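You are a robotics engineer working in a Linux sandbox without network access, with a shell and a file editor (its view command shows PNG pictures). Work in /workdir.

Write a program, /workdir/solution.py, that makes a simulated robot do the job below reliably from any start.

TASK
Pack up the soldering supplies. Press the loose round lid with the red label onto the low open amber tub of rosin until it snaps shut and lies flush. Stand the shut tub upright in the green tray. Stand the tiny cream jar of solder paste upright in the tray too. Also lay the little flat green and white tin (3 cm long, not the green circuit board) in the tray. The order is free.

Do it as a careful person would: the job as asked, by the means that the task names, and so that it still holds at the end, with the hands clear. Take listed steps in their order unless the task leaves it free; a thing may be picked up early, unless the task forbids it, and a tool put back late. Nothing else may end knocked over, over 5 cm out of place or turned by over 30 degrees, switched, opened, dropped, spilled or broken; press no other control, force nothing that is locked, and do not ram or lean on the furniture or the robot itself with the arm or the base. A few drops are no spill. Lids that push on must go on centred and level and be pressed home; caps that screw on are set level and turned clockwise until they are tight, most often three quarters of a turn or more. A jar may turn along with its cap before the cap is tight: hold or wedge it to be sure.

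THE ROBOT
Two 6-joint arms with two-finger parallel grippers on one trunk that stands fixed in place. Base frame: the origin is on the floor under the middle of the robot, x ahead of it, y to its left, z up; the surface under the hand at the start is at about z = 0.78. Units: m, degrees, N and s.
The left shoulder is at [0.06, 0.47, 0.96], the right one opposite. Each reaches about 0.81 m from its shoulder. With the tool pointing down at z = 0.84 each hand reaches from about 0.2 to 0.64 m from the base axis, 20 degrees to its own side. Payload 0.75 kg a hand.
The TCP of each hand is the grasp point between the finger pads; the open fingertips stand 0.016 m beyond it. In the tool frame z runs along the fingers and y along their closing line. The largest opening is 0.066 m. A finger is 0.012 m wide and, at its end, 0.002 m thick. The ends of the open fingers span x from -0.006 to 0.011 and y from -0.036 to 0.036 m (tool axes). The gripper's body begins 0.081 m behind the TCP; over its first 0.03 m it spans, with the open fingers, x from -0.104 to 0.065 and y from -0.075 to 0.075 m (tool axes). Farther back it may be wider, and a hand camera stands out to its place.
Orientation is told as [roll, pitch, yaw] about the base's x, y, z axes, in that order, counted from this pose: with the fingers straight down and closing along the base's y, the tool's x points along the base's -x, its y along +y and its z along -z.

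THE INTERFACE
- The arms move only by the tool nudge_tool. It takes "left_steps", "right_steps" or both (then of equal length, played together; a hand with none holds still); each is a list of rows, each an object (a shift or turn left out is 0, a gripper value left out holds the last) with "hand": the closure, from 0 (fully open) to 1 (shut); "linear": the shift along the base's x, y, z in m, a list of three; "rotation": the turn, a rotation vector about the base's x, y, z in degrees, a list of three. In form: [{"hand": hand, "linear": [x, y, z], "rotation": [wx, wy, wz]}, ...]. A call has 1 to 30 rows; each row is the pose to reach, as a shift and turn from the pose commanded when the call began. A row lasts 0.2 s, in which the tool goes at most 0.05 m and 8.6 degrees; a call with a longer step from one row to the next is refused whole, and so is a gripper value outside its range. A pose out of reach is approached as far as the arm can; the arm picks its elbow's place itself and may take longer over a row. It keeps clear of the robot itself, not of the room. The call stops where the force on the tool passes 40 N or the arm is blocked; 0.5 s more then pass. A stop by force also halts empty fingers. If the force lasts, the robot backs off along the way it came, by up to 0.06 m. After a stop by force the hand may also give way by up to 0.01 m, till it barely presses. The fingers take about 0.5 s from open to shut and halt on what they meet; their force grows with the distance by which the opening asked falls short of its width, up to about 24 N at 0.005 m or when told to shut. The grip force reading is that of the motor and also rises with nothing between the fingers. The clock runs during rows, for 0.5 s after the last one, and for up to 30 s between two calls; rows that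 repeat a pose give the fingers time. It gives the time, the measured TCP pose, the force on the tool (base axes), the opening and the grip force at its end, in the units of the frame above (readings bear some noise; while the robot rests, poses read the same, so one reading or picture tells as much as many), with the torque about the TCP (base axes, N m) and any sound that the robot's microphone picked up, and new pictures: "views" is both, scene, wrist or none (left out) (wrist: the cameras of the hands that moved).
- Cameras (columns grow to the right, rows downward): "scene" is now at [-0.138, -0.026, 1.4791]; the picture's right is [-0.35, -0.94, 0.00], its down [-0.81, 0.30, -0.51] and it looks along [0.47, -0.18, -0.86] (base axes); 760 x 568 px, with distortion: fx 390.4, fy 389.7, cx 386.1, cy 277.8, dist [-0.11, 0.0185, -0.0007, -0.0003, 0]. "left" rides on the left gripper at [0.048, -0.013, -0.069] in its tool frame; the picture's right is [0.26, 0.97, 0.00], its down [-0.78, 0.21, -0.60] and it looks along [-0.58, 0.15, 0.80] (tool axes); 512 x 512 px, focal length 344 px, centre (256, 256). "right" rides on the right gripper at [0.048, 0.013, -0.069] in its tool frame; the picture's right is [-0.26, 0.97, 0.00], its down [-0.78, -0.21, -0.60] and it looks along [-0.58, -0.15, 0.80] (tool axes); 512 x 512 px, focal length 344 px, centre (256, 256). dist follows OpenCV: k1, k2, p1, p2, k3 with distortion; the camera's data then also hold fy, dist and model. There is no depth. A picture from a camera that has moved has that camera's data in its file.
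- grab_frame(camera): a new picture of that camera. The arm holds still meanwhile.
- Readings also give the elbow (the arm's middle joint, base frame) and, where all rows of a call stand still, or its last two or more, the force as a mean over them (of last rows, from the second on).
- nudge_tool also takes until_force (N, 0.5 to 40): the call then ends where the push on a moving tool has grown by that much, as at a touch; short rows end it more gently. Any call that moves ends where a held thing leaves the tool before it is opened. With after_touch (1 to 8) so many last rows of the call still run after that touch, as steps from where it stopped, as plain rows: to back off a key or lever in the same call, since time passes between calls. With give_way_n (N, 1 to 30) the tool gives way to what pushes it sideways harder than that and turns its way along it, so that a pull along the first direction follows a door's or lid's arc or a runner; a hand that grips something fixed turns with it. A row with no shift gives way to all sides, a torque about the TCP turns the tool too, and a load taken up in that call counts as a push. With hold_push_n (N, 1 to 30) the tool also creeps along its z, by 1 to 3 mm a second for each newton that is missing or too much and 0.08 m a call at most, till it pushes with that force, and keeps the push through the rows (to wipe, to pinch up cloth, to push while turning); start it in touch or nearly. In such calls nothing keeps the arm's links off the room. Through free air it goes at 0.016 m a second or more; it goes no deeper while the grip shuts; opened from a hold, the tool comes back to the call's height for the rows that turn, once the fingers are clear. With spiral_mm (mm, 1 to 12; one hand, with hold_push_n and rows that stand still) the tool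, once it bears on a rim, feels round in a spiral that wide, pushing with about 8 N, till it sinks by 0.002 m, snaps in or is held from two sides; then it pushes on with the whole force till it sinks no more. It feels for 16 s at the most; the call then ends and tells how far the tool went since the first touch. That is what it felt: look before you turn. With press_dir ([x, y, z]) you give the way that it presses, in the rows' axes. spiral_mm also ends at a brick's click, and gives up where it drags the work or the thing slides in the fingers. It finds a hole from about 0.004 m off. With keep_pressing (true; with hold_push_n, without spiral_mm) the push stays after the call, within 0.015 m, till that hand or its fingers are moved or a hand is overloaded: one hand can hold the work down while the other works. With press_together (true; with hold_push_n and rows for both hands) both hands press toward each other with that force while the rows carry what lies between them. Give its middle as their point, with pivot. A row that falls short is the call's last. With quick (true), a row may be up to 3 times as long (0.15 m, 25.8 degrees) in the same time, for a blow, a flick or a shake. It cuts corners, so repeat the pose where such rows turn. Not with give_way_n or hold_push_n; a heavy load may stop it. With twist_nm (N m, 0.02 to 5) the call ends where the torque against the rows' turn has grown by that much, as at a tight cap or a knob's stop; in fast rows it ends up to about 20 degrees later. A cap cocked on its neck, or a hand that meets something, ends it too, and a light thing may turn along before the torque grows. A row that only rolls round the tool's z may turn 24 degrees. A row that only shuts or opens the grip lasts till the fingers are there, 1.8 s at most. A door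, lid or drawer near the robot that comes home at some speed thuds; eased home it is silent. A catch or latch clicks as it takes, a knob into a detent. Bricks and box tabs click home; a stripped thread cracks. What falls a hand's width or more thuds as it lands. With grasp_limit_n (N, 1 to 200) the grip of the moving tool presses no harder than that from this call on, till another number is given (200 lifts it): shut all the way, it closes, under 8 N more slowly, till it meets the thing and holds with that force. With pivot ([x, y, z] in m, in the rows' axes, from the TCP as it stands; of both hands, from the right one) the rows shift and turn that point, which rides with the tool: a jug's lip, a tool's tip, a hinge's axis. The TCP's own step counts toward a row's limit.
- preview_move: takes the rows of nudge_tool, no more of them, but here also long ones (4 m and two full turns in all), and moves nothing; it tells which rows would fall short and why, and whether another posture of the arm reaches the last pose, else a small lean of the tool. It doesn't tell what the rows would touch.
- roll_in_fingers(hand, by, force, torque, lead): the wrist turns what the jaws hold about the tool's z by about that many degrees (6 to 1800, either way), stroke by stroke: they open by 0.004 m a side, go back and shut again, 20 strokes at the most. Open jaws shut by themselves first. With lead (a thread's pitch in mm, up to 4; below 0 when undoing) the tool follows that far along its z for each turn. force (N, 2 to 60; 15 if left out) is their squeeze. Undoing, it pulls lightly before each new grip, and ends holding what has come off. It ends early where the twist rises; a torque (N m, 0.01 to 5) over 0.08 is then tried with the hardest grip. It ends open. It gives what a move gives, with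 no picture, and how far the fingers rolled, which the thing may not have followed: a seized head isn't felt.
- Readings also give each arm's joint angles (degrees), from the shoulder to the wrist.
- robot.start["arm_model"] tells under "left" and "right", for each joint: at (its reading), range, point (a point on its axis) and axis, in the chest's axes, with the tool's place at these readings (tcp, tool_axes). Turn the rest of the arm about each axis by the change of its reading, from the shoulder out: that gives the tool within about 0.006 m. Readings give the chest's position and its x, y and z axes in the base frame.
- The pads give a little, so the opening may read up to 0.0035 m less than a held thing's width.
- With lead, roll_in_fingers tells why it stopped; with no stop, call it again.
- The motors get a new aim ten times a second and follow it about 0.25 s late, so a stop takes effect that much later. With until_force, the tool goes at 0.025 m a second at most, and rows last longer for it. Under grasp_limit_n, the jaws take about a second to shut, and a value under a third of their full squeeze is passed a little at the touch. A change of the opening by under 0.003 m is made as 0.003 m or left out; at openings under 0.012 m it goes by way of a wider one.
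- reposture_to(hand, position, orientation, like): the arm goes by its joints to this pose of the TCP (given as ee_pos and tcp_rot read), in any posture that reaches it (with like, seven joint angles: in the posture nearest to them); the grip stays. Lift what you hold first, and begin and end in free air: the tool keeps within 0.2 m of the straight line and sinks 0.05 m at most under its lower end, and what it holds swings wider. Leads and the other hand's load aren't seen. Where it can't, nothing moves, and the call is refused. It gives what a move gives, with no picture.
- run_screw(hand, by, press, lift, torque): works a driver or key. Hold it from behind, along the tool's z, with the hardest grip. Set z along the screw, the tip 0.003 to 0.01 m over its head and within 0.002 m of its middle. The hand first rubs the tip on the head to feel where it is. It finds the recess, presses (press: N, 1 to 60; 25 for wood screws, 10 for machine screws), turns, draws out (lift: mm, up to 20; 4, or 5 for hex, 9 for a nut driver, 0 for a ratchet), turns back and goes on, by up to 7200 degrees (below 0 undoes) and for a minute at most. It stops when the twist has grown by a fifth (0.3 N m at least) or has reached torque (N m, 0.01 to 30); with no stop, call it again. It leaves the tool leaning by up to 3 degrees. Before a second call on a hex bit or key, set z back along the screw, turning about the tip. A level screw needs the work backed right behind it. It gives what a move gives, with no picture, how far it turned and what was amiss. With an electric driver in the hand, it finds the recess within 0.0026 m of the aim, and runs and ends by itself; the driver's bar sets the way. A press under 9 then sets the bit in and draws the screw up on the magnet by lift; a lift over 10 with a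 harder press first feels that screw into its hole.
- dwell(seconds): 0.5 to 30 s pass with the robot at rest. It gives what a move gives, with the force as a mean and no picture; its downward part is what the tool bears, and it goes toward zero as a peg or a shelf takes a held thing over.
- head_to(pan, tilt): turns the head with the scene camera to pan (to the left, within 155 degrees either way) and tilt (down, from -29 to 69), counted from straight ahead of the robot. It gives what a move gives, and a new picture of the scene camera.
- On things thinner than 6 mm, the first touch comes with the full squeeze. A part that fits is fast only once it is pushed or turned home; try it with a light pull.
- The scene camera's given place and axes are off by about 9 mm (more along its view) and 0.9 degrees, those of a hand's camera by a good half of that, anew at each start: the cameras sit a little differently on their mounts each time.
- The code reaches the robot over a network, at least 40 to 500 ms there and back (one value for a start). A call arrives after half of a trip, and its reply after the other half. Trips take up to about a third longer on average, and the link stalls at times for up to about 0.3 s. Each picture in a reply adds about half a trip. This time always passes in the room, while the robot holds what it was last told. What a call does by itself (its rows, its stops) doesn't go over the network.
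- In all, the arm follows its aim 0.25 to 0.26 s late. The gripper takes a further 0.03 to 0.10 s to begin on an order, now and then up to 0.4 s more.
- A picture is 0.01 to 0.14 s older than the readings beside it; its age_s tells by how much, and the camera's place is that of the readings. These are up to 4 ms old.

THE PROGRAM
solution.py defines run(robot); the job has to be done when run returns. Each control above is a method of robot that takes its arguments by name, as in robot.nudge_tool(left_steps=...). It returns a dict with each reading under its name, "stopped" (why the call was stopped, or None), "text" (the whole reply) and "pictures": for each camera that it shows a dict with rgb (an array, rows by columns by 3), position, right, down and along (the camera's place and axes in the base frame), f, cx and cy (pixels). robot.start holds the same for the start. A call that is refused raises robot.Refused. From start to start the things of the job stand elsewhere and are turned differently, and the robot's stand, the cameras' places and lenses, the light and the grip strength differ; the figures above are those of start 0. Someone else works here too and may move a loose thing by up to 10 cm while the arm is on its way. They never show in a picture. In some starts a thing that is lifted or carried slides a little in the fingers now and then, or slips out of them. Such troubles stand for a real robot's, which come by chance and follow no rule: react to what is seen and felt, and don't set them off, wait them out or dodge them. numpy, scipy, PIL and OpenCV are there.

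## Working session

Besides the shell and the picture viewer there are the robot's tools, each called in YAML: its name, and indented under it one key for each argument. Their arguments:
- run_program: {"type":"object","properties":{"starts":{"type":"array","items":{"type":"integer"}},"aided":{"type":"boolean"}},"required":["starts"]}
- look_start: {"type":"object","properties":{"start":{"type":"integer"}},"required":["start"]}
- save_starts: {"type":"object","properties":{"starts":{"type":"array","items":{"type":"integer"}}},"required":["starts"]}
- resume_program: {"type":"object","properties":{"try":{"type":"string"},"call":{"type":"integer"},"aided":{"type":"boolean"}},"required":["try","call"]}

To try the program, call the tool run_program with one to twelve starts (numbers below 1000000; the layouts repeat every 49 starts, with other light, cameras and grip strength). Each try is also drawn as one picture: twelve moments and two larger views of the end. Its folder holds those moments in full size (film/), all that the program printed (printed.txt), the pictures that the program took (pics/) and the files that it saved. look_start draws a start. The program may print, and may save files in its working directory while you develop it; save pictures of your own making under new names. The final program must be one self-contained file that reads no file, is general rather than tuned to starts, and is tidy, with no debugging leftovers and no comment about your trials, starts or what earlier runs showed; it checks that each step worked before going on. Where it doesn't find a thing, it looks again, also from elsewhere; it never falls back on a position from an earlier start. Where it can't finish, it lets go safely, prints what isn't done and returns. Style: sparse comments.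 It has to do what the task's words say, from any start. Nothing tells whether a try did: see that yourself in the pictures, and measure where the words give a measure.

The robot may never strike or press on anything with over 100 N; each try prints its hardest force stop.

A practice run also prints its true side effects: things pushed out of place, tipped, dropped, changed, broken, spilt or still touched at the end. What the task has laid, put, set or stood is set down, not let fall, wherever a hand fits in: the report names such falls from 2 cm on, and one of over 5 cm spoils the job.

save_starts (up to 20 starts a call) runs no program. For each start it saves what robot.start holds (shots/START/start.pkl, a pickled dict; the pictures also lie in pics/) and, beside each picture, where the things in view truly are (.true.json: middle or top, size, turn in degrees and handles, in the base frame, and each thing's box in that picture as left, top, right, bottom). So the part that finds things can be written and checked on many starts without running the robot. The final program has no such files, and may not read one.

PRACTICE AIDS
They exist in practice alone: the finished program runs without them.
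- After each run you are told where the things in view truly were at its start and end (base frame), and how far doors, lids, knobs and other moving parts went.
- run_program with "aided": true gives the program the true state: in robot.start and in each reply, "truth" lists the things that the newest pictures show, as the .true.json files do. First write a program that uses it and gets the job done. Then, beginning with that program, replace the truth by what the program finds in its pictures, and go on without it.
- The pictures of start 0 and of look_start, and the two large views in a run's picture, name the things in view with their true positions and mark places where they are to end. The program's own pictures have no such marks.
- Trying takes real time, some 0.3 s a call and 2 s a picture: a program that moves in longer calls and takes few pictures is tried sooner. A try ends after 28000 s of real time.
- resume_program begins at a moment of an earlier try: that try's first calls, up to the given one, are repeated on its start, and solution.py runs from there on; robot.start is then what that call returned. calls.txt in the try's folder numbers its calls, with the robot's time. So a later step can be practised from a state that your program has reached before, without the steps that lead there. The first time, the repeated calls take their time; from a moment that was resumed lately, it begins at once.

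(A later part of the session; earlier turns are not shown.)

run_program:
  starts: [26,32,33,34]

```text
start 26: the program ran to its end; ended at 438 s after 215 calls; force stops 0; side effects: none; picture: runs/043_start26/film.png
truly, at the start (base frame, m): rosin tub middle [0.394, 0.109, 0.791], turned 150.0 degrees; solder wick tin middle [0.368, -0.012, 0.783], turned -176.0 degrees; finished tray top [0.358, -0.123, 0.784], turned -99.0 degrees; solder paste jar middle [0.25, 0.01, 0.795], turned -90.0 degrees; tray for finished repairs middle [0.358, -0.123, 0.793], turned -99.0 degrees; lid middle [0.28, 0.15, 0.784], turned -90.0 degrees; lid middle [0.25, 0.01, 0.807], turned -90.0 degrees; soldering iron middle [0.515, 0.126, 0.811], turned 0.0 degrees; speaker board middle [0.475, 0.0, 0.781], turned -90.0 degrees; iron rest middle [0.515, 0.135, 0.8], turned -90.0 degrees; yellow cloth middle [0.661, -0.234, 0.783], its own corners [[0.58, -0.162, 0.787], [0.59, -0.309, 0.783], [0.737, -0.304, 0.784], [0.724, -0.161, 0.783]], 100% lying open; brass wool middle [0.625, 0.1, 0.794]; brass wool pot middle [0.625, 0.1, 0.795], turned -90.0 degrees; spare battery middle [0.672, -0.075, 0.782], turned 94.0 degrees; screw dish middle [0.645, 0.2, 0.787], turned -90.0 degrees; iron cord middle [0.502, 0.398, 0.786]
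truly, at the end (base frame, m): rosin tub middle [0.403, -0.13, 0.795], turned 106.0 degrees; solder wick tin middle [0.339, -0.121, 0.787], turned -159.0 degrees; finished tray top [0.358, -0.123, 0.784], turned -99.0 degrees; solder paste jar middle [0.296, -0.114, 0.799], turned -150.0 degrees; iron cord middle [0.502, 0.398, 0.786]; station heat knob middle [0.599, 0.414, 0.807], turned to -120.0 degrees (shut -120.0, open 120.0); lid middle [0.403, -0.13, 0.804], turned -129.0 degrees; lid middle [0.296, -0.114, 0.811], turned -150.0 degrees; tray for finished repairs middle [0.358, -0.123, 0.793], turned -99.0 degrees; plastic card middle [0.616, 0.456, 0.78], turned -178.0 degrees; soldering station middle [0.638, 0.394, 0.805], turned -148.0 degrees; sticker film middle [0.628, 0.504, 0.781], turned -166.0 degrees; soldering iron middle [0.515, 0.126, 0.811], turned 0.0 degrees; iron rest middle [0.515, 0.135, 0.8], turned -90.0 degrees; connector strip middle [0.67, 0.511, 0.781], turned -165.0 degrees; lid middle [0.701, 0.444, 0.805], turned -90.0 degrees
truly, parts that move: station heat knob turns from -120 (shut) to 120 (open) degrees: -120 at the start, -120 to -120 on the way, -120 at the end; station power switch turns from -10 (shut) to 10 (open) degrees: -10 at the start, -10 to -10 on the way, -10 at the end
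Trying again: the tin is not where it was.

start 32: the program ran to its end; ended at 399 s after 192 calls; force stops 0; side effects: none; picture: runs/043_start32/film.png
truly, at the start (base frame, m): rosin tub middle [0.368, 0.009, 0.791], turned -117.0 degrees; solder wick tin middle [0.327, -0.064, 0.783], turned -139.0 degrees; finished tray top [0.337, -0.268, 0.784], turned 69.0 degrees; solder paste jar middle [0.25, -0.09, 0.795], turned -90.0 degrees; lid middle [0.28, 0.05, 0.784], turned -90.0 degrees; lid middle [0.25, -0.09, 0.807], turned -90.0 degrees; soldering iron middle [0.515, 0.026, 0.811], turned 0.0 degrees; iron rest middle [0.515, 0.035, 0.8], turned -90.0 degrees; speaker board middle [0.475, -0.1, 0.781], turned -90.0 degrees; tray for finished repairs middle [0.337, -0.268, 0.793], turned 69.0 degrees; brass wool middle [0.625, 0.0, 0.794]; brass wool pot middle [0.625, 0.0, 0.795], turned -90.0 degrees; screw dish middle [0.645, 0.1, 0.787], turned -90.0 degrees; iron cord middle [0.502, 0.298, 0.786]; new speaker middle [0.675, -0.115, 0.782], turned -90.0 degrees; solder dispenser middle [0.71, 0.035, 0.786], turned -82.0 degrees
truly, at the end (base frame, m): rosin tub middle [0.377, -0.281, 0.795], turned -154.0 degrees; solder wick tin middle [0.319, -0.262, 0.787], turned 176.0 degrees; finished tray top [0.337, -0.268, 0.784], turned 69.0 degrees; solder paste jar middle [0.278, -0.246, 0.799], turned -150.0 degrees; lid middle [0.377, -0.281, 0.804], turned -122.0 degrees; lid middle [0.278, -0.246, 0.811], turned -150.0 degrees; tray for finished repairs middle [0.337, -0.268, 0.793], turned 69.0 degrees; iron cord middle [0.502, 0.298, 0.786]; station heat knob middle [0.599, 0.314, 0.807], turned to -120.0 degrees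 (shut -120.0, open 120.0); plastic card middle [0.616, 0.356, 0.78], turned -178.0 degrees; sticker film middle [0.628, 0.404, 0.781], turned -166.0 degrees; soldering station middle [0.638, 0.294, 0.805], turned -148.0 degrees; connector strip middle [0.669, 0.411, 0.781], turned -165.0 degrees; yellow cloth middle [0.661, -0.334, 0.783], its own corners [[0.58, -0.262, 0.787], [0.59, -0.409, 0.783], [0.737, -0.404, 0.784], [0.724, -0.261, 0.783]], 100% lying open; speaker board middle [0.475, -0.1, 0.781], turned -90.0 degrees; lid middle [0.701, 0.344, 0.805], turned -90.0 degrees
truly, parts that move: station heat knob turns from -120 (shut) to 120 (open) degrees: -120 at the start, -120 to -120 on the way, -120 at the end; station power switch turns from -10 (shut) to 10 (open) degrees: -10 at the start, -10 to -10 on the way, -10 at the end

start 33: the program ran to its end; ended at 395 s after 189 calls; force stops 0; side effects: none; picture: runs/043_start33/film.png
truly, at the start (base frame, m): rosin tub middle [0.397, 0.072, 0.791], turned 85.0 degrees; solder wick tin middle [0.314, 0.04, 0.783], turned 158.0 degrees; finished tray top [0.413, -0.21, 0.784], turned 170.0 degrees; solder paste jar middle [0.25, -0.04, 0.795], turned -90.0 degrees; lid middle [0.25, -0.04, 0.807], turned -90.0 degrees; lid middle [0.28, 0.1, 0.784], turned -90.0 degrees; tray for finished repairs middle [0.413, -0.21, 0.793], turned 170.0 degrees; soldering iron middle [0.515, 0.076, 0.811], turned 0.0 degrees; speaker board middle [0.475, -0.05, 0.781], turned -90.0 degrees; iron rest middle [0.515, 0.085, 0.8], turned -90.0 degrees; yellow cloth middle [0.661, -0.284, 0.783], its own corners [[0.58, -0.212, 0.787], [0.59, -0.359, 0.783], [0.737, -0.354, 0.784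], [0.724, -0.211, 0.783]], 100% lying open; brass wool middle [0.625, 0.05, 0.794]; brass wool pot middle [0.625, 0.05, 0.795], turned -90.0 degrees; spare battery middle [0.672, -0.125, 0.782], turned 94.0 degrees
truly, at the end (base frame, m): rosin tub middle [0.421, -0.168, 0.795], turned 42.0 degrees; solder wick tin middle [0.408, -0.228, 0.787], turned 158.0 degrees; finished tray top [0.413, -0.21, 0.784], turned 170.0 degrees; solder paste jar middle [0.4, -0.273, 0.799], turned -90.0 degrees; lid middle [0.4, -0.273, 0.811], turned -90.0 degrees; iron cord middle [0.502, 0.348, 0.786]; tray for finished repairs middle [0.413, -0.21, 0.793], turned 170.0 degrees; lid middle [0.421, -0.168, 0.804], turned -124.0 degrees; station heat knob middle [0.599, 0.364, 0.807], turned to -120.0 degrees (shut -120.0, open 120.0); plastic card middle [0.616, 0.406, 0.78], turned -178.0 degrees; sticker film middle [0.628, 0.454, 0.781], turned -166.0 degrees; soldering station middle [0.638, 0.344, 0.805], turned -148.0 degrees; connector strip middle [0.67, 0.461, 0.781], turned -165.0 degrees; yellow cloth middle [0.661, -0.284, 0.783], its own corners [[0.58, -0.212, 0.787], [0.59, -0.359, 0.783], [0.737, -0.354, 0.784], [0.724, -0.211, 0.783]], 100% lying open; lid middle [0.701, 0.394, 0.805], turned -90.0 degrees; soldering iron middle [0.515, 0.076, 0.811], turned 0.0 degrees
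truly, parts that move: station heat knob turns from -120 (shut) to 120 (open) degrees: -120 at the start, -120 to -120 on the way, -120 at the end; station power switch turns from -10 (shut) to 10 (open) degrees: -10 at the start, -10 to -10 on the way, -10 at the end

start 34: the program ran to its end; ended at 416 s after 206 calls; force stops 0; side effects: none; picture: runs/043_start34/film.png
truly, at the start (base frame, m): rosin tub middle [0.381, -0.021, 0.791], turned -153.0 degrees; solder wick tin middle [0.449, -0.013, 0.783], turned 170.0 degrees; finished tray top [0.456, -0.177, 0.784], turned -114.0 degrees; solder paste jar middle [0.3, -0.04, 0.795], turned -90.0 degrees; lid middle [0.33, 0.1, 0.784], turned -90.0 degrees; lid middle [0.3, -0.04, 0.807], turned -90.0 degrees; soldering iron middle [0.565, 0.076, 0.811], turned 0.0 degrees; iron rest middle [0.565, 0.085, 0.8], turned -90.0 degrees; speaker board middle [0.525, -0.05, 0.781], turned -90.0 degrees; tray for finished repairs middle [0.456, -0.177, 0.793], turned -114.0 degrees; brass wool middle [0.675, 0.05, 0.794]; brass wool pot middle [0.675, 0.05, 0.795], turned -90.0 degrees; iron cord middle [0.552, 0.348, 0.786]; screw dish middle [0.695, 0.15, 0.787], turned -90.0 degrees
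truly, at the end (base frame, m): rosin tub middle [0.497, -0.193, 0.795], turned -92.0 degrees; solder wick tin middle [0.45, -0.162, 0.787], turned -70.0 degrees; finished tray top [0.456, -0.177, 0.784], turned -114.0 degrees; solder paste jar middle [0.402, -0.15, 0.799], turned -150.0 degrees; iron cord middle [0.552, 0.348, 0.786]; lid middle [0.402, -0.15, 0.811], turned -150.0 degrees; lid middle [0.497, -0.193, 0.804], turned -55.0 degrees; tray for finished repairs middle [0.456, -0.177, 0.793], turned -114.0 degrees; station heat knob middle [0.649, 0.364, 0.807], turned to -120.0 degrees (shut -120.0, open 120.0); SIM adapter middle [0.632, 0.373, 0.781], turned 4.0 degrees; plastic card middle [0.666, 0.406, 0.78], turned -178.0 degrees; sticker film middle [0.678, 0.453, 0.781], turned -166.0 degrees; soldering station middle [0.688, 0.344, 0.805], turned -148.0 degrees; SIM adapter middle [0.696, 0.496, 0.78], turned -147.0 degrees; soldering iron middle [0.565, 0.076, 0.811], turned 0.0 degrees
truly, parts that move: station heat knob turns from -120 (shut) to 120 (open) degrees: -120 at the start, -120 to -120 on the way, -120 at the end; station power switch turns from -10 (shut) to 10 (open) degrees: -10 at the start, -10 to -10 on the way, -10 at the end
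```

```bash
cd /workdir; ls runs | tail -8; grep " held " runs/043*/trace.txt | cut -c1-220; wc -l src/*.py
```

```text
042_start33
042_start34
042_start37
042_start38
043_start26
043_start32
043_start33
043_start34
runs/043_start26/trace.txt:  [56] held jar [-0.8 -2.3  2.5] lean 2.0/0.2 hull 3.1 agree 0.98 
runs/043_start26/trace.txt: [59] held jar [-1.2 -0.7  1.2] lean 1.2/0.3 hull 1.5 agree 0.76 
runs/043_start26/trace.txt:  [113] held tin [-0.1  0.   0.7] lean 0.7/0.7 hull 0.9 agree 1.00 
runs/043_start26/trace.txt: [115] held tin [ 0.  -0.7  0.2] lean 1.0/0.9 hull 0.8 agree 1.00 
runs/043_start26/trace.txt:   [141] held tub [ 0.9 -0.6  0.2] lean 1.9/0.3 hull 1.3 agree 0.95 
runs/043_start26/trace.txt:  [143] held tub [-0.  -0.3 -1.1] lean 2.0/0.1 hull 2.1 agree 0.97 
runs/043_start26/trace.txt:   [166] held lid [ 0.1 -0.3  0.8] lean 0.5/0.0 hull 1.1 agree 1.00 
runs/043_start26/trace.txt:  [199] held shut tub [ 0. -0.  1.] lean 0.2/0.3 hull 1.1 agree 1.00 
runs/043_start26/trace.txt: [201] held shut tub [-0.5 -0.7  1. ] lean 0.3/0.4 hull 1.0 agree 1.00 
runs/043_start32/trace.txt:  [59] held jar [-0.5 -1.9  2.5] lean 2.4/0.1 hull 3.2 agree 0.78 
runs/043_start32/trace.txt: [62] held jar [-0.7 -1.3  1.1] lean 2.1/0.4 hull 1.7 agree 0.68 
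runs/043_start32/trace.txt:  [89] held tin [ 0.7  0.1  0.2] lean 0.8/0.1 hull 0.8 agree 1.00 
runs/043_start32/trace.txt: [92] held tin [ 0.4 -0.1 -0.6] lean 0.2/0.7 hull 0.7 agree 1.00 
runs/043_start32/trace.txt:   [117] held tub [ 1.3 -0.9 -0.2] lean 1.1/0.4 hull 1.3 agree 0.98 
runs/043_start32/trace.txt:  [119] held tub [ 0.6 -1.5 -0.5] lean 0.4/0.4 hull 1.6 agree 0.95 
runs/043_start32/trace.txt:   [139] held lid [-0.2 -0.  -0.4] lean 0.6/0.3 hull 0.6 agree 1.00 
runs/043_start32/trace.txt:  [174] held shut tub [ 0.4 -0.2  1.1] lean 0.7/0.2 hull 1.5 agree 1.00 
runs/043_start32/trace.txt: [177] held shut tub [-0.2 -1.6 -0.9] lean 0.7/0.3 hull 1.6 agree 1.00 
runs/043_start33/trace.txt:  [56] held jar [-0.2 -1.3  1.8] lean 2.1/0.1 hull 2.4 agree 0.86 
runs/043_start33/trace.txt: [59] held jar [ 0.1 -0.9  0.7] lean 1.6/0.2 hull 1.1 agree 0.67 
runs/043_start33/trace.txt:  [86] held tin [ 0.3  0.2 -0.1] lean 0.7/0.1 hull 0.4 agree 0.94 
runs/043_start33/trace.txt: [89] held tin [ 0.  -0.1 -0.8] lean 1.3/0.2 hull 1.2 agree 0.89 
runs/043_start33/trace.txt:   [113] held tub [ 1.1 -0.5 -0.1] lean 1.6/0.2 hull 1.1 agree 0.92 
runs/043_start33/trace.txt:  [115] held tub [ 0.9 -0.5 -0.6] lean 0.5/0.2 hull 1.0 agree 0.97 
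runs/043_start33/trace.txt:   [140] held lid [ 0.4 -1.1  1.4] lean 0.1/0.2 hull 1.5 agree 1.00 
runs/043_start33/trace.txt:  [173] held shut tub [-0.4  0.1  1. ] lean 0.8/0.4 hull 1.4 agree 1.00 
runs/043_start33/trace.txt: [175] held shut tub [-0.4 -0.1  1. ] lean 0.4/0.5 hull 1.5 agree 1.00 
runs/043_start34/trace.txt:  [58] held jar [-1.5 -2.5  2.4] lean 2.4/0.2 hull 3.2 agree 0.96 SLID
runs/043_start34/trace.txt: [61] held jar [ 1.   0.1 -0.6] lean 0.9/2.8 hull 1.2 agree 0.76 
runs/043_start34/trace.txt:  [62] held jar [ 1.9  0.3  0.2] lean 0.8/2.9 hull 2.0 agree 0.76 
runs/043_start34/trace.txt: [64] held jar [ 2.2  0.3 -0.3] lean 0.9/2.9 hull 2.2 agree 0.75 
runs/043_start34/trace.txt:  [93] held tin [ 1.   0.1  0.6] lean 1.3/0.3 hull 1.1 agree 0.83 
runs/043_start34/trace.txt: [98] held tin [ 0.1  0.9  0.8] lean 1.4/0.2 hull 1.3 agree 0.81 
runs/043_start34/trace.txt:   [122] held tub [ 0.1 -0.1  0.7] lean 1.9/0.2 hull 1.6 agree 0.97 
runs/043_start34/trace.txt:  [124] held tub [ 0.5  0.1  0.3] lean 1.8/0.5 hull 1.0 agree 0.94 
runs/043_start34/trace.txt:   [149] held lid [ 0.8 -0.4  1.6] lean 0.2/0.2 hull 1.6 agree 1.00 
runs/043_start34/trace.txt:  [184] held shut tub [ 0.3  0.2  0.5] lean 0.5/0.3 hull 0.8 agree 1.00 
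runs/043_start34/trace.txt: [187] held shut tub [-0.   1.5  0. ] lean 0.4/0.4 hull 1.5 agree 1.00 
  110 src/a_geometry.py
  180 src/b_view.py
  172 src/c_arm.py
  116 src/d_calib.py
   96 src/e_find.py
  158 src/f_bench.py
  359 src/g_job.py
   79 src/z_dev.py
 1270 total
```

```bash
cd /workdir; cat src/g_job.py
```

```text
GRIP_HEIGHT = {"lid": 0.0015, "tin": 0.001, "tub": 0.006, "shut tub": 0.008, "jar": 0.012}
SLOTS = {"jar": -0.063, "tin": -0.018, "shut tub": 0.046}
# The lid's way onto the rim, near edge first: ahead and up in mm, tilt in degrees.
HOOK = np.array([[-6, 3.5, 12], [-2.5, 2.2, 12], [2, 1.8, 12], [3, -1.2, 6], [4.5, -5.5, 0]])
HAND_BODY = np.array([[x, y, z] for x, z, half in ((0.04, -0.052, 0.035), (0.065, -0.081, 0.075))
                      for y in np.linspace(-half, half, 7)])


def hand_points(gap):
    heights = (0.0, 0.008, 0.016, 0.024, 0.034, 0.046)
    corners = np.vstack([finger_shape(sign, gap, 0.0, heights) for sign in (-1, 1)]).reshape(-1, 2, 2, 3)
    return np.vstack([corners.reshape(-1, 3), corners.mean(1).reshape(-1, 3), HAND_BODY])


class Job(Bench):
    """Moves the things."""

    def __init__(self, robot):
        super().__init__(robot)
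        self.tried = collections.defaultdict(list)

    def room(self, points, name, p):
        """How far the points stay from all things but the named one, which stands at p."""
        gaps = [1.0]
        for thing in self.things.values():
            if thing.name != name:
                outside = thing.outside(points)
                if thing.name == "tray" and self.in_tray(p):
                    outside = -outside - TRAY_WALL
                gaps.append(np.maximum(outside, points[:, 2] - thing.top).min())
        return min(gaps)

    def cost(self, arm, p, R, points, name, place):
        askew = abs(wrap(heading_of(R) - arm.outward(p)))
        cramped = max(0, 0.009 - self.room(points @ R.T + p, name, place))
        return 400 * max(0, arm.stretch(p, R) - EASY_REACH) + 3 * askew + 50 * (askew > 2) + 2000 * cramped

    def grasp_for(self, arm, thing):
        """The best pose of the tool to take the thing with, and the opening."""
        options = []
        headings = np.arange(4) * 90 * DEG + thing.yaw
        if thing.kind.round:
            headings = arm.outward(thing.p) + np.arange(-9, 10) * 10 * DEG
        for k, heading in enumerate(headings):
            gap = min(OPEN, thing.kind.body[1 - k % 2] + 0.014)
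            drawback = 60 * abs(facing(heading)[:, 1] @ thing.R[:, 2])
            drawback += sum(8 * (abs(wrap(heading - failed)) < 25 * DEG) for failed in self.tried[thing.name])
            for tilt in np.array([0, 8, 16, 23, 30, 37, 44]) * DEG:
                R = facing(heading, tilt)
                p = self.grip_place(thing, R)
                cost = self.cost(arm, p, R, hand_points(gap), thing.name, thing.p)
                options.append((cost + drawback + 15 * tilt, R, gap))
        return min(options, key=lambda option: option[0])[1:]

    @staticmethod
    def grip_place(thing, R):
        height = GRIP_HEIGHT[thing.name] + 0.0052 * abs(R[2, 0]) - 0.006 * np.sin(thing.lean)
        return thing.p + UP * height - R @ FINGERTIPS

    def over(self, thing, R, height):
        """The tool drawn back along its fingers until their tips are that high over the thing."""
        depth = thing.kind.height - GRIP_HEIGHT[thing.name] + 0.03 * np.sin(thing.lean)
        return self.grip_place(thing, R) + R[:, 2] * (depth + height) / R[2, 2]

    def approach(self, arm, name):
        """Comes down over a thing, following it if it is elsewhere by now; gives the grasp."""
        thing = self.things[name]
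        for _ in range(4):
            R, gap = self.grasp_for(arm, thing)
            arm.move(self.over(thing, R, 0.065), R)
            before, thing = thing, self.look_at(arm, name)
            if dist(before.p, thing.p) < 0.015:
                break
        if thing.lean > DEG or abs(thing.p[2] - self.ground(thing.p)) > 0.001:
            thing = self.note(self.measure(thing, self.views_of(arm, thing.p, 0.11)) or thing)
        R, gap = self.grasp_for(arm, thing)
        self.tried[name].append(heading_of(R))
        arm.set_gap(gap)
        arm.move(self.over(thing, R, 0.04), R)
        arm.go(self.over(thing, R, 0.012), R, step=0.008)
        if dist(thing.p, self.look_at(arm, name).p) > 0.01:
            raise Trouble(f"the {name} has moved")
        return R, gap

    def pick(self, arm, name):
        self.use(arm)
        arm.set_gap(OPEN)
        R, gap = self.approach(arm, name)
        thing = self.things[name]
        across = 0.0004 if gap - thing.kind.body[1] < 0.005 else 0.001
        arm.go(self.over(thing, R, 0.004), R, [0.0012, across, 0.0015], 0.004)
        p, play = self.grip_place(thing, R), 0.0008 if thing.kind.height < 0.01 else 0.0025
        arm.move(p, R, 0.003)
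        arm.settle(p, R, [0.0015, 0.002, play], 5)
        if arm.p[2] > p[2] + play + 0.002:
            raise Trouble(f"a finger has come down on the {name}")
        arm.hold(2, hand=1.0)
        if not -0.006 < arm.gap - thing.kind.body[1] < 0.01:
            self.let_go(arm, gap)
            raise Trouble(f"the fingers have missed the {name}")
        self.tried[name].pop()
        self.vacated.append((thing.p, thing.kind.body[1] / 2 + 0.02))
        arm.carry(Thing(name, thing.p - arm.R[:, 1] * (arm.R[:, 1] @ (thing.p - arm.p)), thing.R))

    def let_go(self, arm, gap):
        arm.load = None
        arm.set_gap(min(OPEN, gap))

    def look_past_load(self, arm, ignore=0.0):
        """A view with the load blanked out, after measuring how far it has slid in the fingers."""
        view = arm.view(self.table)
        held = arm.carried()
        seen, agree = held.measured([view], free=True)
        if agree > 0.8 and ignore <= np.abs(seen.hull() - held.hull()).max() < 0.025:
            arm.carry(seen)
        view.hide(view.project(arm.carried().hull(0.001)))
        return view

    def ferry(self, arm, p, R):
        """Brings the load over the tool's place p, just clear of all things on the way."""
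        def height():
            return arm.p[2] + max(0.0, max(tops + [self.table + 0.006]) + 0.012 - arm.carried().hull()[:, 2].min())

        held = arm.carried()
        way = np.linspace(held.p, p + R @ arm.load.p, 40)
        tops = [thing.top for thing in self.things.values()
                if thing.name != held.name and thing.outside(way).min() < held.kind.body[0] / 2 + 0.02]
        arm.rise(height())
        self.look_past_load(arm, 0.003)
        z = height()
        arm.rise(z)
        arm.go(at(p, z), R, step=0.012)

    def place_for(self, arm, spots):
        """The best of the spots (place, drawback) for the load: the tool's pose there and the opening to let go."""
        held = arm.carried()
        level = turn(np.cross(held.R[:, 2], UP) * (held.lean > 4 * DEG)) @ arm.R
        gap = min(OPEN, arm.gap + 0.012)
        points = np.vstack([hand_points(gap), arm.load.hull()[:72:3]])
        options = []
        for angle in np.arange(24) * 15 * DEG:
            R = turn(UP * angle) @ level
            for place, drawback in spots:
                p = place - R @ arm.load.p
                options.append((self.cost(arm, p, R, points, held.name, place) + drawback, p, R, place))
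        _, p, R, place = min(options, key=lambda option: option[0])
        if self.room(points @ R.T + p, held.name, place) < -0.001:
            raise Trouble(f"there is no room for the {held.name}")
        return p, R, gap

    def set_down(self, arm, p, R, gap):
        # Fingertips that touch the tray would drag it along as they open.
        p = p + max(0.0, 0.0032 - GRIP_HEIGHT[arm.load.name]) * UP
        arm.go(p + 0.006 * UP, R, 0.002, 0.005)
        if arm.p[2] < p[2] + 0.011:
            arm.move(p, R, 0.003)
            arm.settle(p, R, [0.005, 0.005, 0.0015], 2)
        if arm.p[2] > p[2] + 0.008:
            raise Trouble(f"the {arm.load.name} has come down on something")
        held = arm.carried()
        thing = self.note(self.upright(held.name, held.p, held.yaw))
        self.let_go(arm, gap)
        arm.rise(self.over(thing, arm.R, 0.015)[2])
        arm.move(self.over(thing, arm.R, 0.03), arm.R, 0.008)

    def put(self, arm, spots):
        """Sets the load down at the best of the spots, planning anew if it slides on the way."""
        for _ in range(3):
            load = arm.load
            p, R, gap = self.place_for(arm, spots)
            self.ferry(arm, p, R)
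            self.look_past_load(arm, 0.003)
            if arm.load is load:
                break
        self.set_down(arm, p, R, gap)

    def table_spots(self, name):
        """Bare places on the table, with how badly the two arms reach them."""
        plan = Plan((0.35, 0.0), 0.2, 0.002, self.table)
        wood = plan.blend(self.overview, [view.colour("wood") for view in self.overview])[0]
        bare = cv2.GaussianBlur(wood, (0, 0), 3) > 0.5
        for p, radius in self.vacated:
            bare |= np.linalg.norm(plan.points - p, axis=-1) < radius
        space = cv2.distanceTransform(bare.astype(np.uint8), cv2.DIST_L2, 5) * plan.cell
        radius = KINDS[name].body[0] / 2
        spots = []
        for p, free in zip(plan.points[::4, ::4].reshape(-1, 3), space[::4, ::4].ravel() - radius):
            from_edge = cv2.pointPolygonTest(self.table_top, p[:2].tolist(), True) - radius
            from_tray = self.from_tray(p) - radius
            if free > 0.004 and from_edge > 0.02 and min(from_tray, self.room(p[None], name, p) - radius) > 0.008:
                cramped = max(0, 0.016 - free, 0.024 - from_tray)
                spots.append((p, 300 * max(arm.distance(p) for arm in self.arms) + 1000 * cramped))
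        if not spots:
            raise Trouble(f"there is no room on the table for the {name}")
        return sorted(spots, key=lambda spot: spot[1])[:60]

    def hand_over(self, name):
        """Moves a thing to where both arms reach it."""
        arm = self.nearest(self.place_of(name))
        self.pick(arm, name)
        self.put_on_table(arm)

    def put_on_table(self, arm):
        name = arm.load.name
        self.put(arm, self.table_spots(name))
        self.look_at(arm, name)

    def tray_spots(self, name):
        """Places in the tray; the small things keep to one half of it."""
        tray = self.things["tray"]
        along = np.arange(-0.075, 0.061 if name == "shut tub" else -0.005, 0.003)
        return [(tray.p + tray.R @ [x, y, TRAY_FLOOR], 300 * np.hypot(x - SLOTS[name], y))
                for x in along for y in (-0.022, -0.008, 0.0, 0.008, 0.022)]

    def pack(self, name):
        arm, p = self.nearest(self.place_of("tray")), self.place_of(name)
        if arm.distance(p) > max(0.615, self.nearest(p).distance(p) + 0.01):
            self.hand_over(name)
        self.pick(arm, name)
        self.put(arm, self.tray_spots(name))
        self.look_in_tray()
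        if not self.packed(name):
            raise Trouble(f"the {name} does not sit in the tray")

    def lid_pose(self, arm, R, ahead, up, tilt):
        tub = self.things["tub"]
        tilted = turn(-tilt * DEG * R[:, 1]) @ R
        return at(tub.p, tub.top + up / 1000) + ahead / 1000 * np.cross(R[:, 1], UP) - tilted @ arm.load.p, tilted

    def seat_lid(self, arm):
        """Hooks the held lid over the tub's rim and levels it there."""
        R = turn(UP * (arm.outward(self.things["tub"].p) - arm.outward(arm.p))) @ arm.R
        for depth in (0.0012, 0.0006, 0.0, -0.0006):
            if arm.distance(self.things["tub"].p) > 0.578:
                raise Trouble("the tub has slid too far")
            p, R = self.lid_pose(arm, R, 15, 0, 0)
            self.ferry(arm, p - 0.02 * arm.sign * R[:, 1], R)
            tub, agree = self.things["tub"].measured([self.look_past_load(arm)])
            if agree < 0.65:
                raise Trouble("the tub is not where it was")
            self.note(tub)
            if arm.load.p[2] > FINGERTIPS[2] + 0.005 or arm.load.R[2, 2] > -np.cos(17 * DEG):
                raise Trouble("the lid sits badly in the fingers")
            R = turn(np.cross(R @ arm.load.R[:, 2], UP)) @ R
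            arm.move(*self.lid_pose(arm, R, *HOOK[0] + [0, 7, 0]), 0.008)
            arm.go(*self.lid_pose(arm, R, *HOOK[0]), [0.002, 0.0006, 0.001], 0.003)
            for stage in zip(HOOK, HOOK[1:]):
                arm.send(arm.path([self.lid_pose(arm, R, *key) for key in np.linspace(*stage, 6)[1:]]))
            self.look_past_load(arm)
            lid = arm.carried()
            if "snap" in arm.heard or lid.p[2] < tub.top - depth and lid.lean < 3.5 * DEG:
                return
        raise Trouble("the lid does not go onto the tub")

    @staticmethod
    def press(arm, depths):
        """Pushes down harder and harder until the snap is heard; the arm gives by about a millimetre a newton."""
        for depth in depths:
            if "snap" not in arm.heard:
                shares = (0.2, 0.4, 0.6, 0.8, 1, 1, 1, 0.6, 0.3, 0.1, 0.1)
                arm.send(arm.path([(arm.p - share * depth * UP, arm.R) for share in shares]))

    def press_with_fingertips(self, arm, lid):
        R = facing(heading_of(arm.R))
        p = at(lid.p, lid.top) - R @ FINGERTIPS
        arm.hold(2, hand=1.0)
        arm.go(p + 0.006 * UP, R, 0.0015, 0.005)
        arm.move(p, R, 0.002)
        self.press(arm, (0.014, 0.024, 0.034))
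        arm.rise(p[2] + 0.015)
        arm.set_gap(OPEN)

    def shut(self):
        lid = self.place_of("lid")
        if "tub" not in self.things or dist(lid, self.place_of("tub")) < 0.058 or lid[2] > self.table + 0.012:
            self.hand_over("lid")
            self.look_over()
        tub = self.place_of("tub")
        if max(arm.distance(tub) for arm in self.arms) > 0.565 or self.from_tray(tub) < 0.046:
            self.hand_over("tub")
        arm = self.nearest(self.place_of("lid"))
        self.pick(arm, "lid")
        arm.heard = ""
        self.seat_lid(arm)
        self.press(arm, (0.011, 0.017))
        lid = arm.carried()
        self.let_go(arm, OPEN)
        arm.rise(self.over(lid, arm.R, 0.015)[2])
        if "snap" not in arm.heard:
            self.press_with_fingertips(arm, lid)
        if "snap" not in arm.heard:
            raise Trouble("the lid has not snapped shut")
        self.names = ["jar", "tin", "shut tub"]
        del self.things["lid"], self.things["tub"]
        self.note(self.upright("shut tub", lid.p))
        self.look_at(arm, "shut tub")

    def packed(self, name):
        thing, tray = self.things.get(name), self.things.get("tray")
        if not thing or not tray:
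            return False
        stands = thing.lean < 8 * DEG and abs(thing.p[2] - self.table - TRAY_FLOOR) < 0.004
        slot = tray.p + tray.R @ [SLOTS["shut tub"], 0, 0]
        in_the_way = name != "shut tub" and thing.outside(slot) < 0.034 and not self.packed("shut tub")
        return stands and tray.outside(thing.hull()).max() < 0 and not in_the_way

    def undone(self):
        return [name for name in SLOTS if not self.packed(name)]

    def free_hand(self, arm):
        """Sets down what the hand still holds and lifts it clear."""
        with contextlib.suppress(Trouble):
            if arm.load:
                self.put_on_table(arm)
        with contextlib.suppress(Trouble):
            while arm.load and arm.carried().p[2] > self.table + 0.002:
                if not arm.go(arm.p - 0.005 * UP, arm.R, [0.005, 0.005, 0.003]):
                    break
        if arm.load:
            self.let_go(arm, arm.gap + 0.012)
        arm.rise(self.table + 0.08)
        arm.set_gap(OPEN)

    def work(self):
        failures, name = collections.Counter(), None
        self.calibrate()
        for _ in range(14):
            try:
                self.look_over()
                lost = self.missing()
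                for name in sorted(self.undone(), key=lambda each: (each in lost, failures[each] // 3)):
                    if name not in self.names:
                        self.shut()
                    self.pack(name)
                if not self.undone():
                    return
            except Trouble as trouble:
                print(f"Trying again: {trouble}.")
                failures[name] += 1
                for arm in self.arms:
                    self.free_hand(arm)


def run(robot):
    job = Job(robot)
    try:
        job.work()
    except Trouble as trouble:
        print(f"Giving up: {trouble}.")
    for arm in job.arms:
        with contextlib.suppress(Trouble):
            job.free_hand(arm)
            job.park(arm)
    if "shut tub" not in job.names:
        print("Not done: the tub is not shut.")
    for name in job.undone():
        print(f"Not done: the {name} is not in the tray.")
```

```bash
cd /workdir; sed -n 1,200p runs/043_start34/trace.txt | cut -c1-190 | sed -n 25,110p; cat runs/043_start34/printed.txt
```

```text
 [39] move([ 360.  -280.  1020.5], R(h42,t15)) None n=1  err [ 2.4 -1.2 -0.8] F [-14. -10.  -7.]
 [41] move([ 400.  -140.   980.5], R(h34,t10)) None n=1  err [ 0.2  0.3  0.6] F [-18. -17.  -7.]
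 [43] move([ 250.  -110.   980.5], R(h52,t10)) None n=1  err [-0.3 -0.7  1.1] F [ 10.  18.   2.]
  [44] cand (0.7046,[ 460.  -180.   780.5],2.618)
  [44] measure(<tray [ 460.  -180.   780.5] yaw 150 lean 0.0>, (view14,view15,view16,view17,view18,view19)) -> <tray [ 456.7 -179.1  780.5] yaw 156 lean 0.0>
 [44] find(tray, (view14,view15,view16,view17,view18,view19), [420. -40.], 0.34) -> <tray [ 456.7 -179.1  780.5] yaw 156 lean 0.0>
  [44] cand (0.7814,[301.  -43.  780.5],0)
  [44] measure(<jar [301.  -43.  780.5] yaw 0 lean 0.0>, (view14,view15,view16,view17,view18,view19)) -> <jar [301.1 -42.2 780.5] yaw 0 lean 0.0>
 [44] find(jar, (view14,view15,view16,view17,view18,view19), [420. -40.], 0.34) -> <jar [301.1 -42.2 780.5] yaw 0 lean 0.0>
  [44] cand (0.682,[449.  -16.  780.5],2.88)
  [44] measure(<tin [449.  -16.  780.5] yaw 165 lean 0.0>, (view14,view15,view16,view17,view18,view19)) -> <tin [449.3 -15.8 780.5] yaw 170 lean 0.0>
 [44] find(tin, (view14,view15,view16,view17,view18,view19), [420. -40.], 0.34) -> <tin [449.3 -15.8 780.5] yaw 170 lean 0.0>
  [44] cand (0.8112,[ 330.    98.   780.5],0)
  [44] measure(<lid [ 330.    98.   780.5] yaw 0 lean 0.0>, (view14,view15,view16,view17,view18,view19)) -> <lid [ 330.7   97.3  780.5] yaw -0 lean 0.0>
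 [44] find(lid, (view14,view15,view16,view17,view18,view19), [420. -40.], 0.34) -> <lid [ 330.7   97.3  780.5] yaw -0 lean 0.0>
  [44] cand (0.6757,[384.  -22.  780.5],0)
  [44] measure(<tub [384.  -22.  780.5] yaw 0 lean 0.0>, (view14,view15,view16,view17,view18,view19)) -> <tub [382.6 -23.3 780.5] yaw -0 lean 0.0>
 [44] find(tub, (view14,view15,view16,view17,view18,view19), [420. -40.], 0.34) -> <tub [382.6 -23.3 780.5] yaw -0 lean 0.0>
[44] pack(jar)
 [44] pick(right, jar)
  [45] set_gap(0.066) None n=1  p [ 249.7 -111.2  982. ] gap 0.0659 F [  8.  12.   1.]
  [45] grasp_for(right, <jar [301.1 -42.2 780.5] yaw 0 lean 0.0>) -> (R(h61,t0),0.047)
  [46] move([302.7 -39.3 891.7], R(h61,t0)) None n=1  err [-0.9 -1.5  1.3] F [-10. -17.  -0.]
  [47] measure(<jar [301.1 -42.2 780.5] yaw 0 lean 0.0>, (view20)) -> <jar [300.7 -42.7 780.5] yaw 0 lean 0.0>
  [47] grasp_for(right, <jar [300.7 -42.7 780.5] yaw 0 lean 0.0>) -> (R(h61,t0),0.047)
  [48] set_gap(0.047) None n=1  p [305.1 -38.6 893.1] gap 0.047 F [-2. -2.  2.]
  [49] move([302.4 -39.8 866.7], R(h61,t0)) None n=1  err [-2.8  1.5 -1.1] F [ 2.  4.  7.]
  [50] move([302.4 -39.8 838.7], R(h61,t0), 0.008) None n=1  err [-1.2  0.4 -0.1] F [ 2.  3.  4.]
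  [50] settle([302.4 -39.8 838.7], R(h61,t0), 0.003) True n=0  err [-1.2  0.4 -0.1] F [ 2.  3.  4.]
  [51] measure(<jar [300.7 -42.7 780.5] yaw 0 lean 0.0>, (view21)) -> <jar [300.6 -42.8 780.5] yaw 0 lean 0.0>
  [52] move([302.2 -39.9 830.7], R(h61,t0), 0.004) None n=1  err [ 0.5  0.1  0.9] F [ -9. -14.   3.]
  [52] settle([302.2 -39.9 830.7], R(h61,t0), (0.0012,0.001,0.0015)) True n=0  err [ 0.5  0.1  0.9] F [ -9. -14.   3.]
  [53] move([302.2 -39.9 807.7], R(h61,t0), 0.003) None n=1  err [-2.1 -0.  -0.8] F [ 0.  1.  5.]
  [54] settle([302.2 -39.9 807.7], R(h61,t0), (0.0015,0.002,0.0025), 5) True n=1  err [ 1.4 -0.4  1.3] F [ -8. -14.   0.]
  [55] grip 0.0306 [303.6 -38.6 809.1]
 [55] place_for() -> ([ 404.3 -153.3  813.1],R(h0,t0),0.0426)
 [55] ferry(right, [ 404.3 -153.3  813.1], R(h0,t0))
  [56] move([303.6 -38.6 847.1], R(h60,t0), 0.005) None n=1  err [-1.5  0.2 -4.5] F [  0.   0. -10.]
  [57] settle([303.6 -38.6 847.1], R(h60,t0), 0.003) True n=1  err [ 0.2  0.3  0.5] F [11. 20. -4.]
  [58] held jar [-1.5 -2.5  2.4] lean 2.4/0.2 hull 3.2 agree 0.96 SLID
  [59] move([ 404.3 -153.3  847.8], R(h0,t0), 0.012) None n=1  err [-0.9  1.3 -0. ] F [12. 11. -5.]
  [60] settle([ 404.3 -153.3  847.8], R(h0,t0), 0.003) True n=1  err [ 0.4  0.6  1.6] F [-5. -4. -7.]
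 [61] held jar [ 1.   0.1 -0.6] lean 0.9/2.8 hull 1.2 agree 0.76 
 [61] place_for() -> ([ 407.1 -153.8  810.8],R(h0,t0),0.0426)
 [61] ferry(right, [ 407.1 -153.8  810.8], R(h0,t0))
  [62] held jar [ 1.9  0.3  0.2] lean 0.8/2.9 hull 2.0 agree 0.76 
  [63] move([ 407.1 -153.8  850.4], R(h0,t0), 0.012) None n=1  err [-1.7  0.7  1.2] F [-14. -12.   0.]
  [63] settle([ 407.1 -153.8  850.4], R(h0,t0), 0.003) True n=0  err [-1.7  0.7  1.2] F [-14. -12.   0.]
 [64] held jar [ 2.2  0.3 -0.3] lean 0.9/2.9 hull 2.2 agree 0.75 
 [64] set_down(right, [ 407.1 -153.8  810.8], R(h0,t0), 0.0426)
  [65] move([ 407.1 -153.8  816.8], R(h0,t0), 0.005) None n=1  err [-0.3 -3.   1.4] F [ 3.  2.  6.]
  [66] settle([ 407.1 -153.8  816.8], R(h0,t0), 0.002) True n=1  err [-0.3  0.3 -1.4] F [-13. -13.   1.]
  [67] move([ 407.1 -153.8  810.8], R(h0,t0), 0.003) None n=1  err [ 0.4  1.3  2.2] F [  2.   4.  10.]
  [69] settle([ 407.1 -153.8  810.8], R(h0,t0), (0.005,0.005,0.0015), 2) False n=2  err [ 0.6  1.2  2. ] F [ 13.  11.  11.]
  [70] set_gap(0.0426) None n=1  p [ 407.4 -152.9  813.4] gap 0.0426 F [-7. -6. -0.]
  [71] move([ 407.4 -152.9  845.8], R(h0,t1), 0.005) None n=1  err [ -2.5  -2.9 -10.7] F [-1. -1. -9.]
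  [72] settle([ 407.4 -152.9  845.8], R(h0,t1), 0.003) True n=1  err [ 0.4 -0.3 -2. ] F [-1. -1. -9.]
  [73] move([ 403.1 -152.1  860.7], R(h0,t0), 0.008) None n=1  err [ 0.6 -0.   0.2] F [-1. -1. -9.]
 [73] look_in_tray()
  [74] move([ 422.8 -183.7  951.9], R(h8,t8)) None n=1  err [ 1.1  1.6 -0.5] F [-17. -13.  -5.]
  [76] move([ 442.2 -210.1  951.9], R(h65,t8)) None n=1  err [ -1.5  -0.3 -19.8] F [ 19.  14.   1.]
   [77] cand (0.6444,[ 458.7 -177.1  780.5],2.618)
   [77] measure(<tray [ 458.7 -177.1  780.5] yaw 150 lean 0.0>, (view26,view27)) -> <tray [ 456.6 -179.3  780.5] yaw 156 lean 0.0>
  [77] find(tray, (view26,view27), [ 456.7 -179.1  780.5], 0.19) -> <tray [ 456.6 -179.3  780.5] yaw 156 lean 0.0>
   [77] cand (0.755,[ 402.6 -152.3  784.5],0)
   [77] measure(<jar [ 402.6 -152.3  784.5] yaw 0 lean 0.0>, (view26,view27)) -> <jar [ 402.4 -152.6  784.5] yaw 0 lean 0.0>
  [77] find(jar, (view26,view27), [ 456.6 -179.3  780.5], 0.12) -> <jar [ 402.4 -152.6  784.5] yaw 0 lean 0.0>
[77] pack(tin)
 [77] pick(right, tin)
  [78] set_gap(0.066) None n=1  p [ 442.6 -212.1  932.1] gap 0.0656 F [ 9.  6. -3.]
  [78] grasp_for(right, <tin [449.3 -15.8 780.5] yaw 170 lean 0.0>) -> (R(h-10,t23),0.035)
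  [79] move([417.1 -10.2 869. ], R(h-10,t23)) None n=1  err [ 0.2 -0.2 21.9] F [-14. -26.  -1.]
  [80] measure(<tin [449.3 -15.8 780.5] yaw 170 lean 0.0>, (view28)) -> <tin [449.9 -14.9 780.5] yaw 170 lean 0.0>
  [80] grasp_for(right, <tin [449.9 -14.9 780.5] yaw 170 lean 0.0>) -> (R(h-10,t23),0.035)
  [81] set_gap(0.035) None n=1  p [416.5  -9.3 890.4] gap 0.0346 F [-12. -24.  -2.]
  [82] move([428.2 -11.1 844. ], R(h-10,t23)) None n=1  err [-2.  -3.7 -0.6] F [-1.  2.  6.]
  [83] move([439.9 -13.2 816. ], R(h-10,t23), 0.008) None n=1  err [ 0.7  1.1  1.7] F [-12. -18.   2.]
  [83] settle([439.9 -13.2 816. ], R(h-10,t23), 0.003) True n=0  err [ 0.7  1.1  1.7] F [-12. -18.   2.]
  [84] measure(<tin [449.9 -14.9 780.5] yaw 170 lean 0.0>, (view29)) -> <tin [450.  -15.3 780.5] yaw 170 lean 0.0>
  [85] move([443.3 -14.2 808. ], R(h-10,t23), 0.004) None n=1  err [ 1.1  3.9  3. ] F [ 2.  3.  5.]
  [87] settle([443.3 -14.2 808. ], R(h-10,t23), (0.0012,0.001,0.0015)) True n=2  err [ 0.2 -0.8 -0.3] F [-6. -9.  3.]
  [88] move([447.1 -14.8 798.8], R(h-10,t23), 0.003) None n=1  err [-0.7  1.1 -0.9] F [-12. -16.   4.]
  [89] settle([447.1 -14.8 798.8], R(h-10,t23), (0.0015,0.002,0.0008), 5) True n=1  err [-0.7  0.1 -0.8] F [-12. -16.   0.]
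  [90] grip 0.0202 [447.4 -16.2 798.6]
 [90] place_for() -> ([ 449.5 -169.3  802.6],R(h110,t23),0.0322)
 [90] ferry(right, [ 449.5 -169.3  802.6], R(h110,t23))
```

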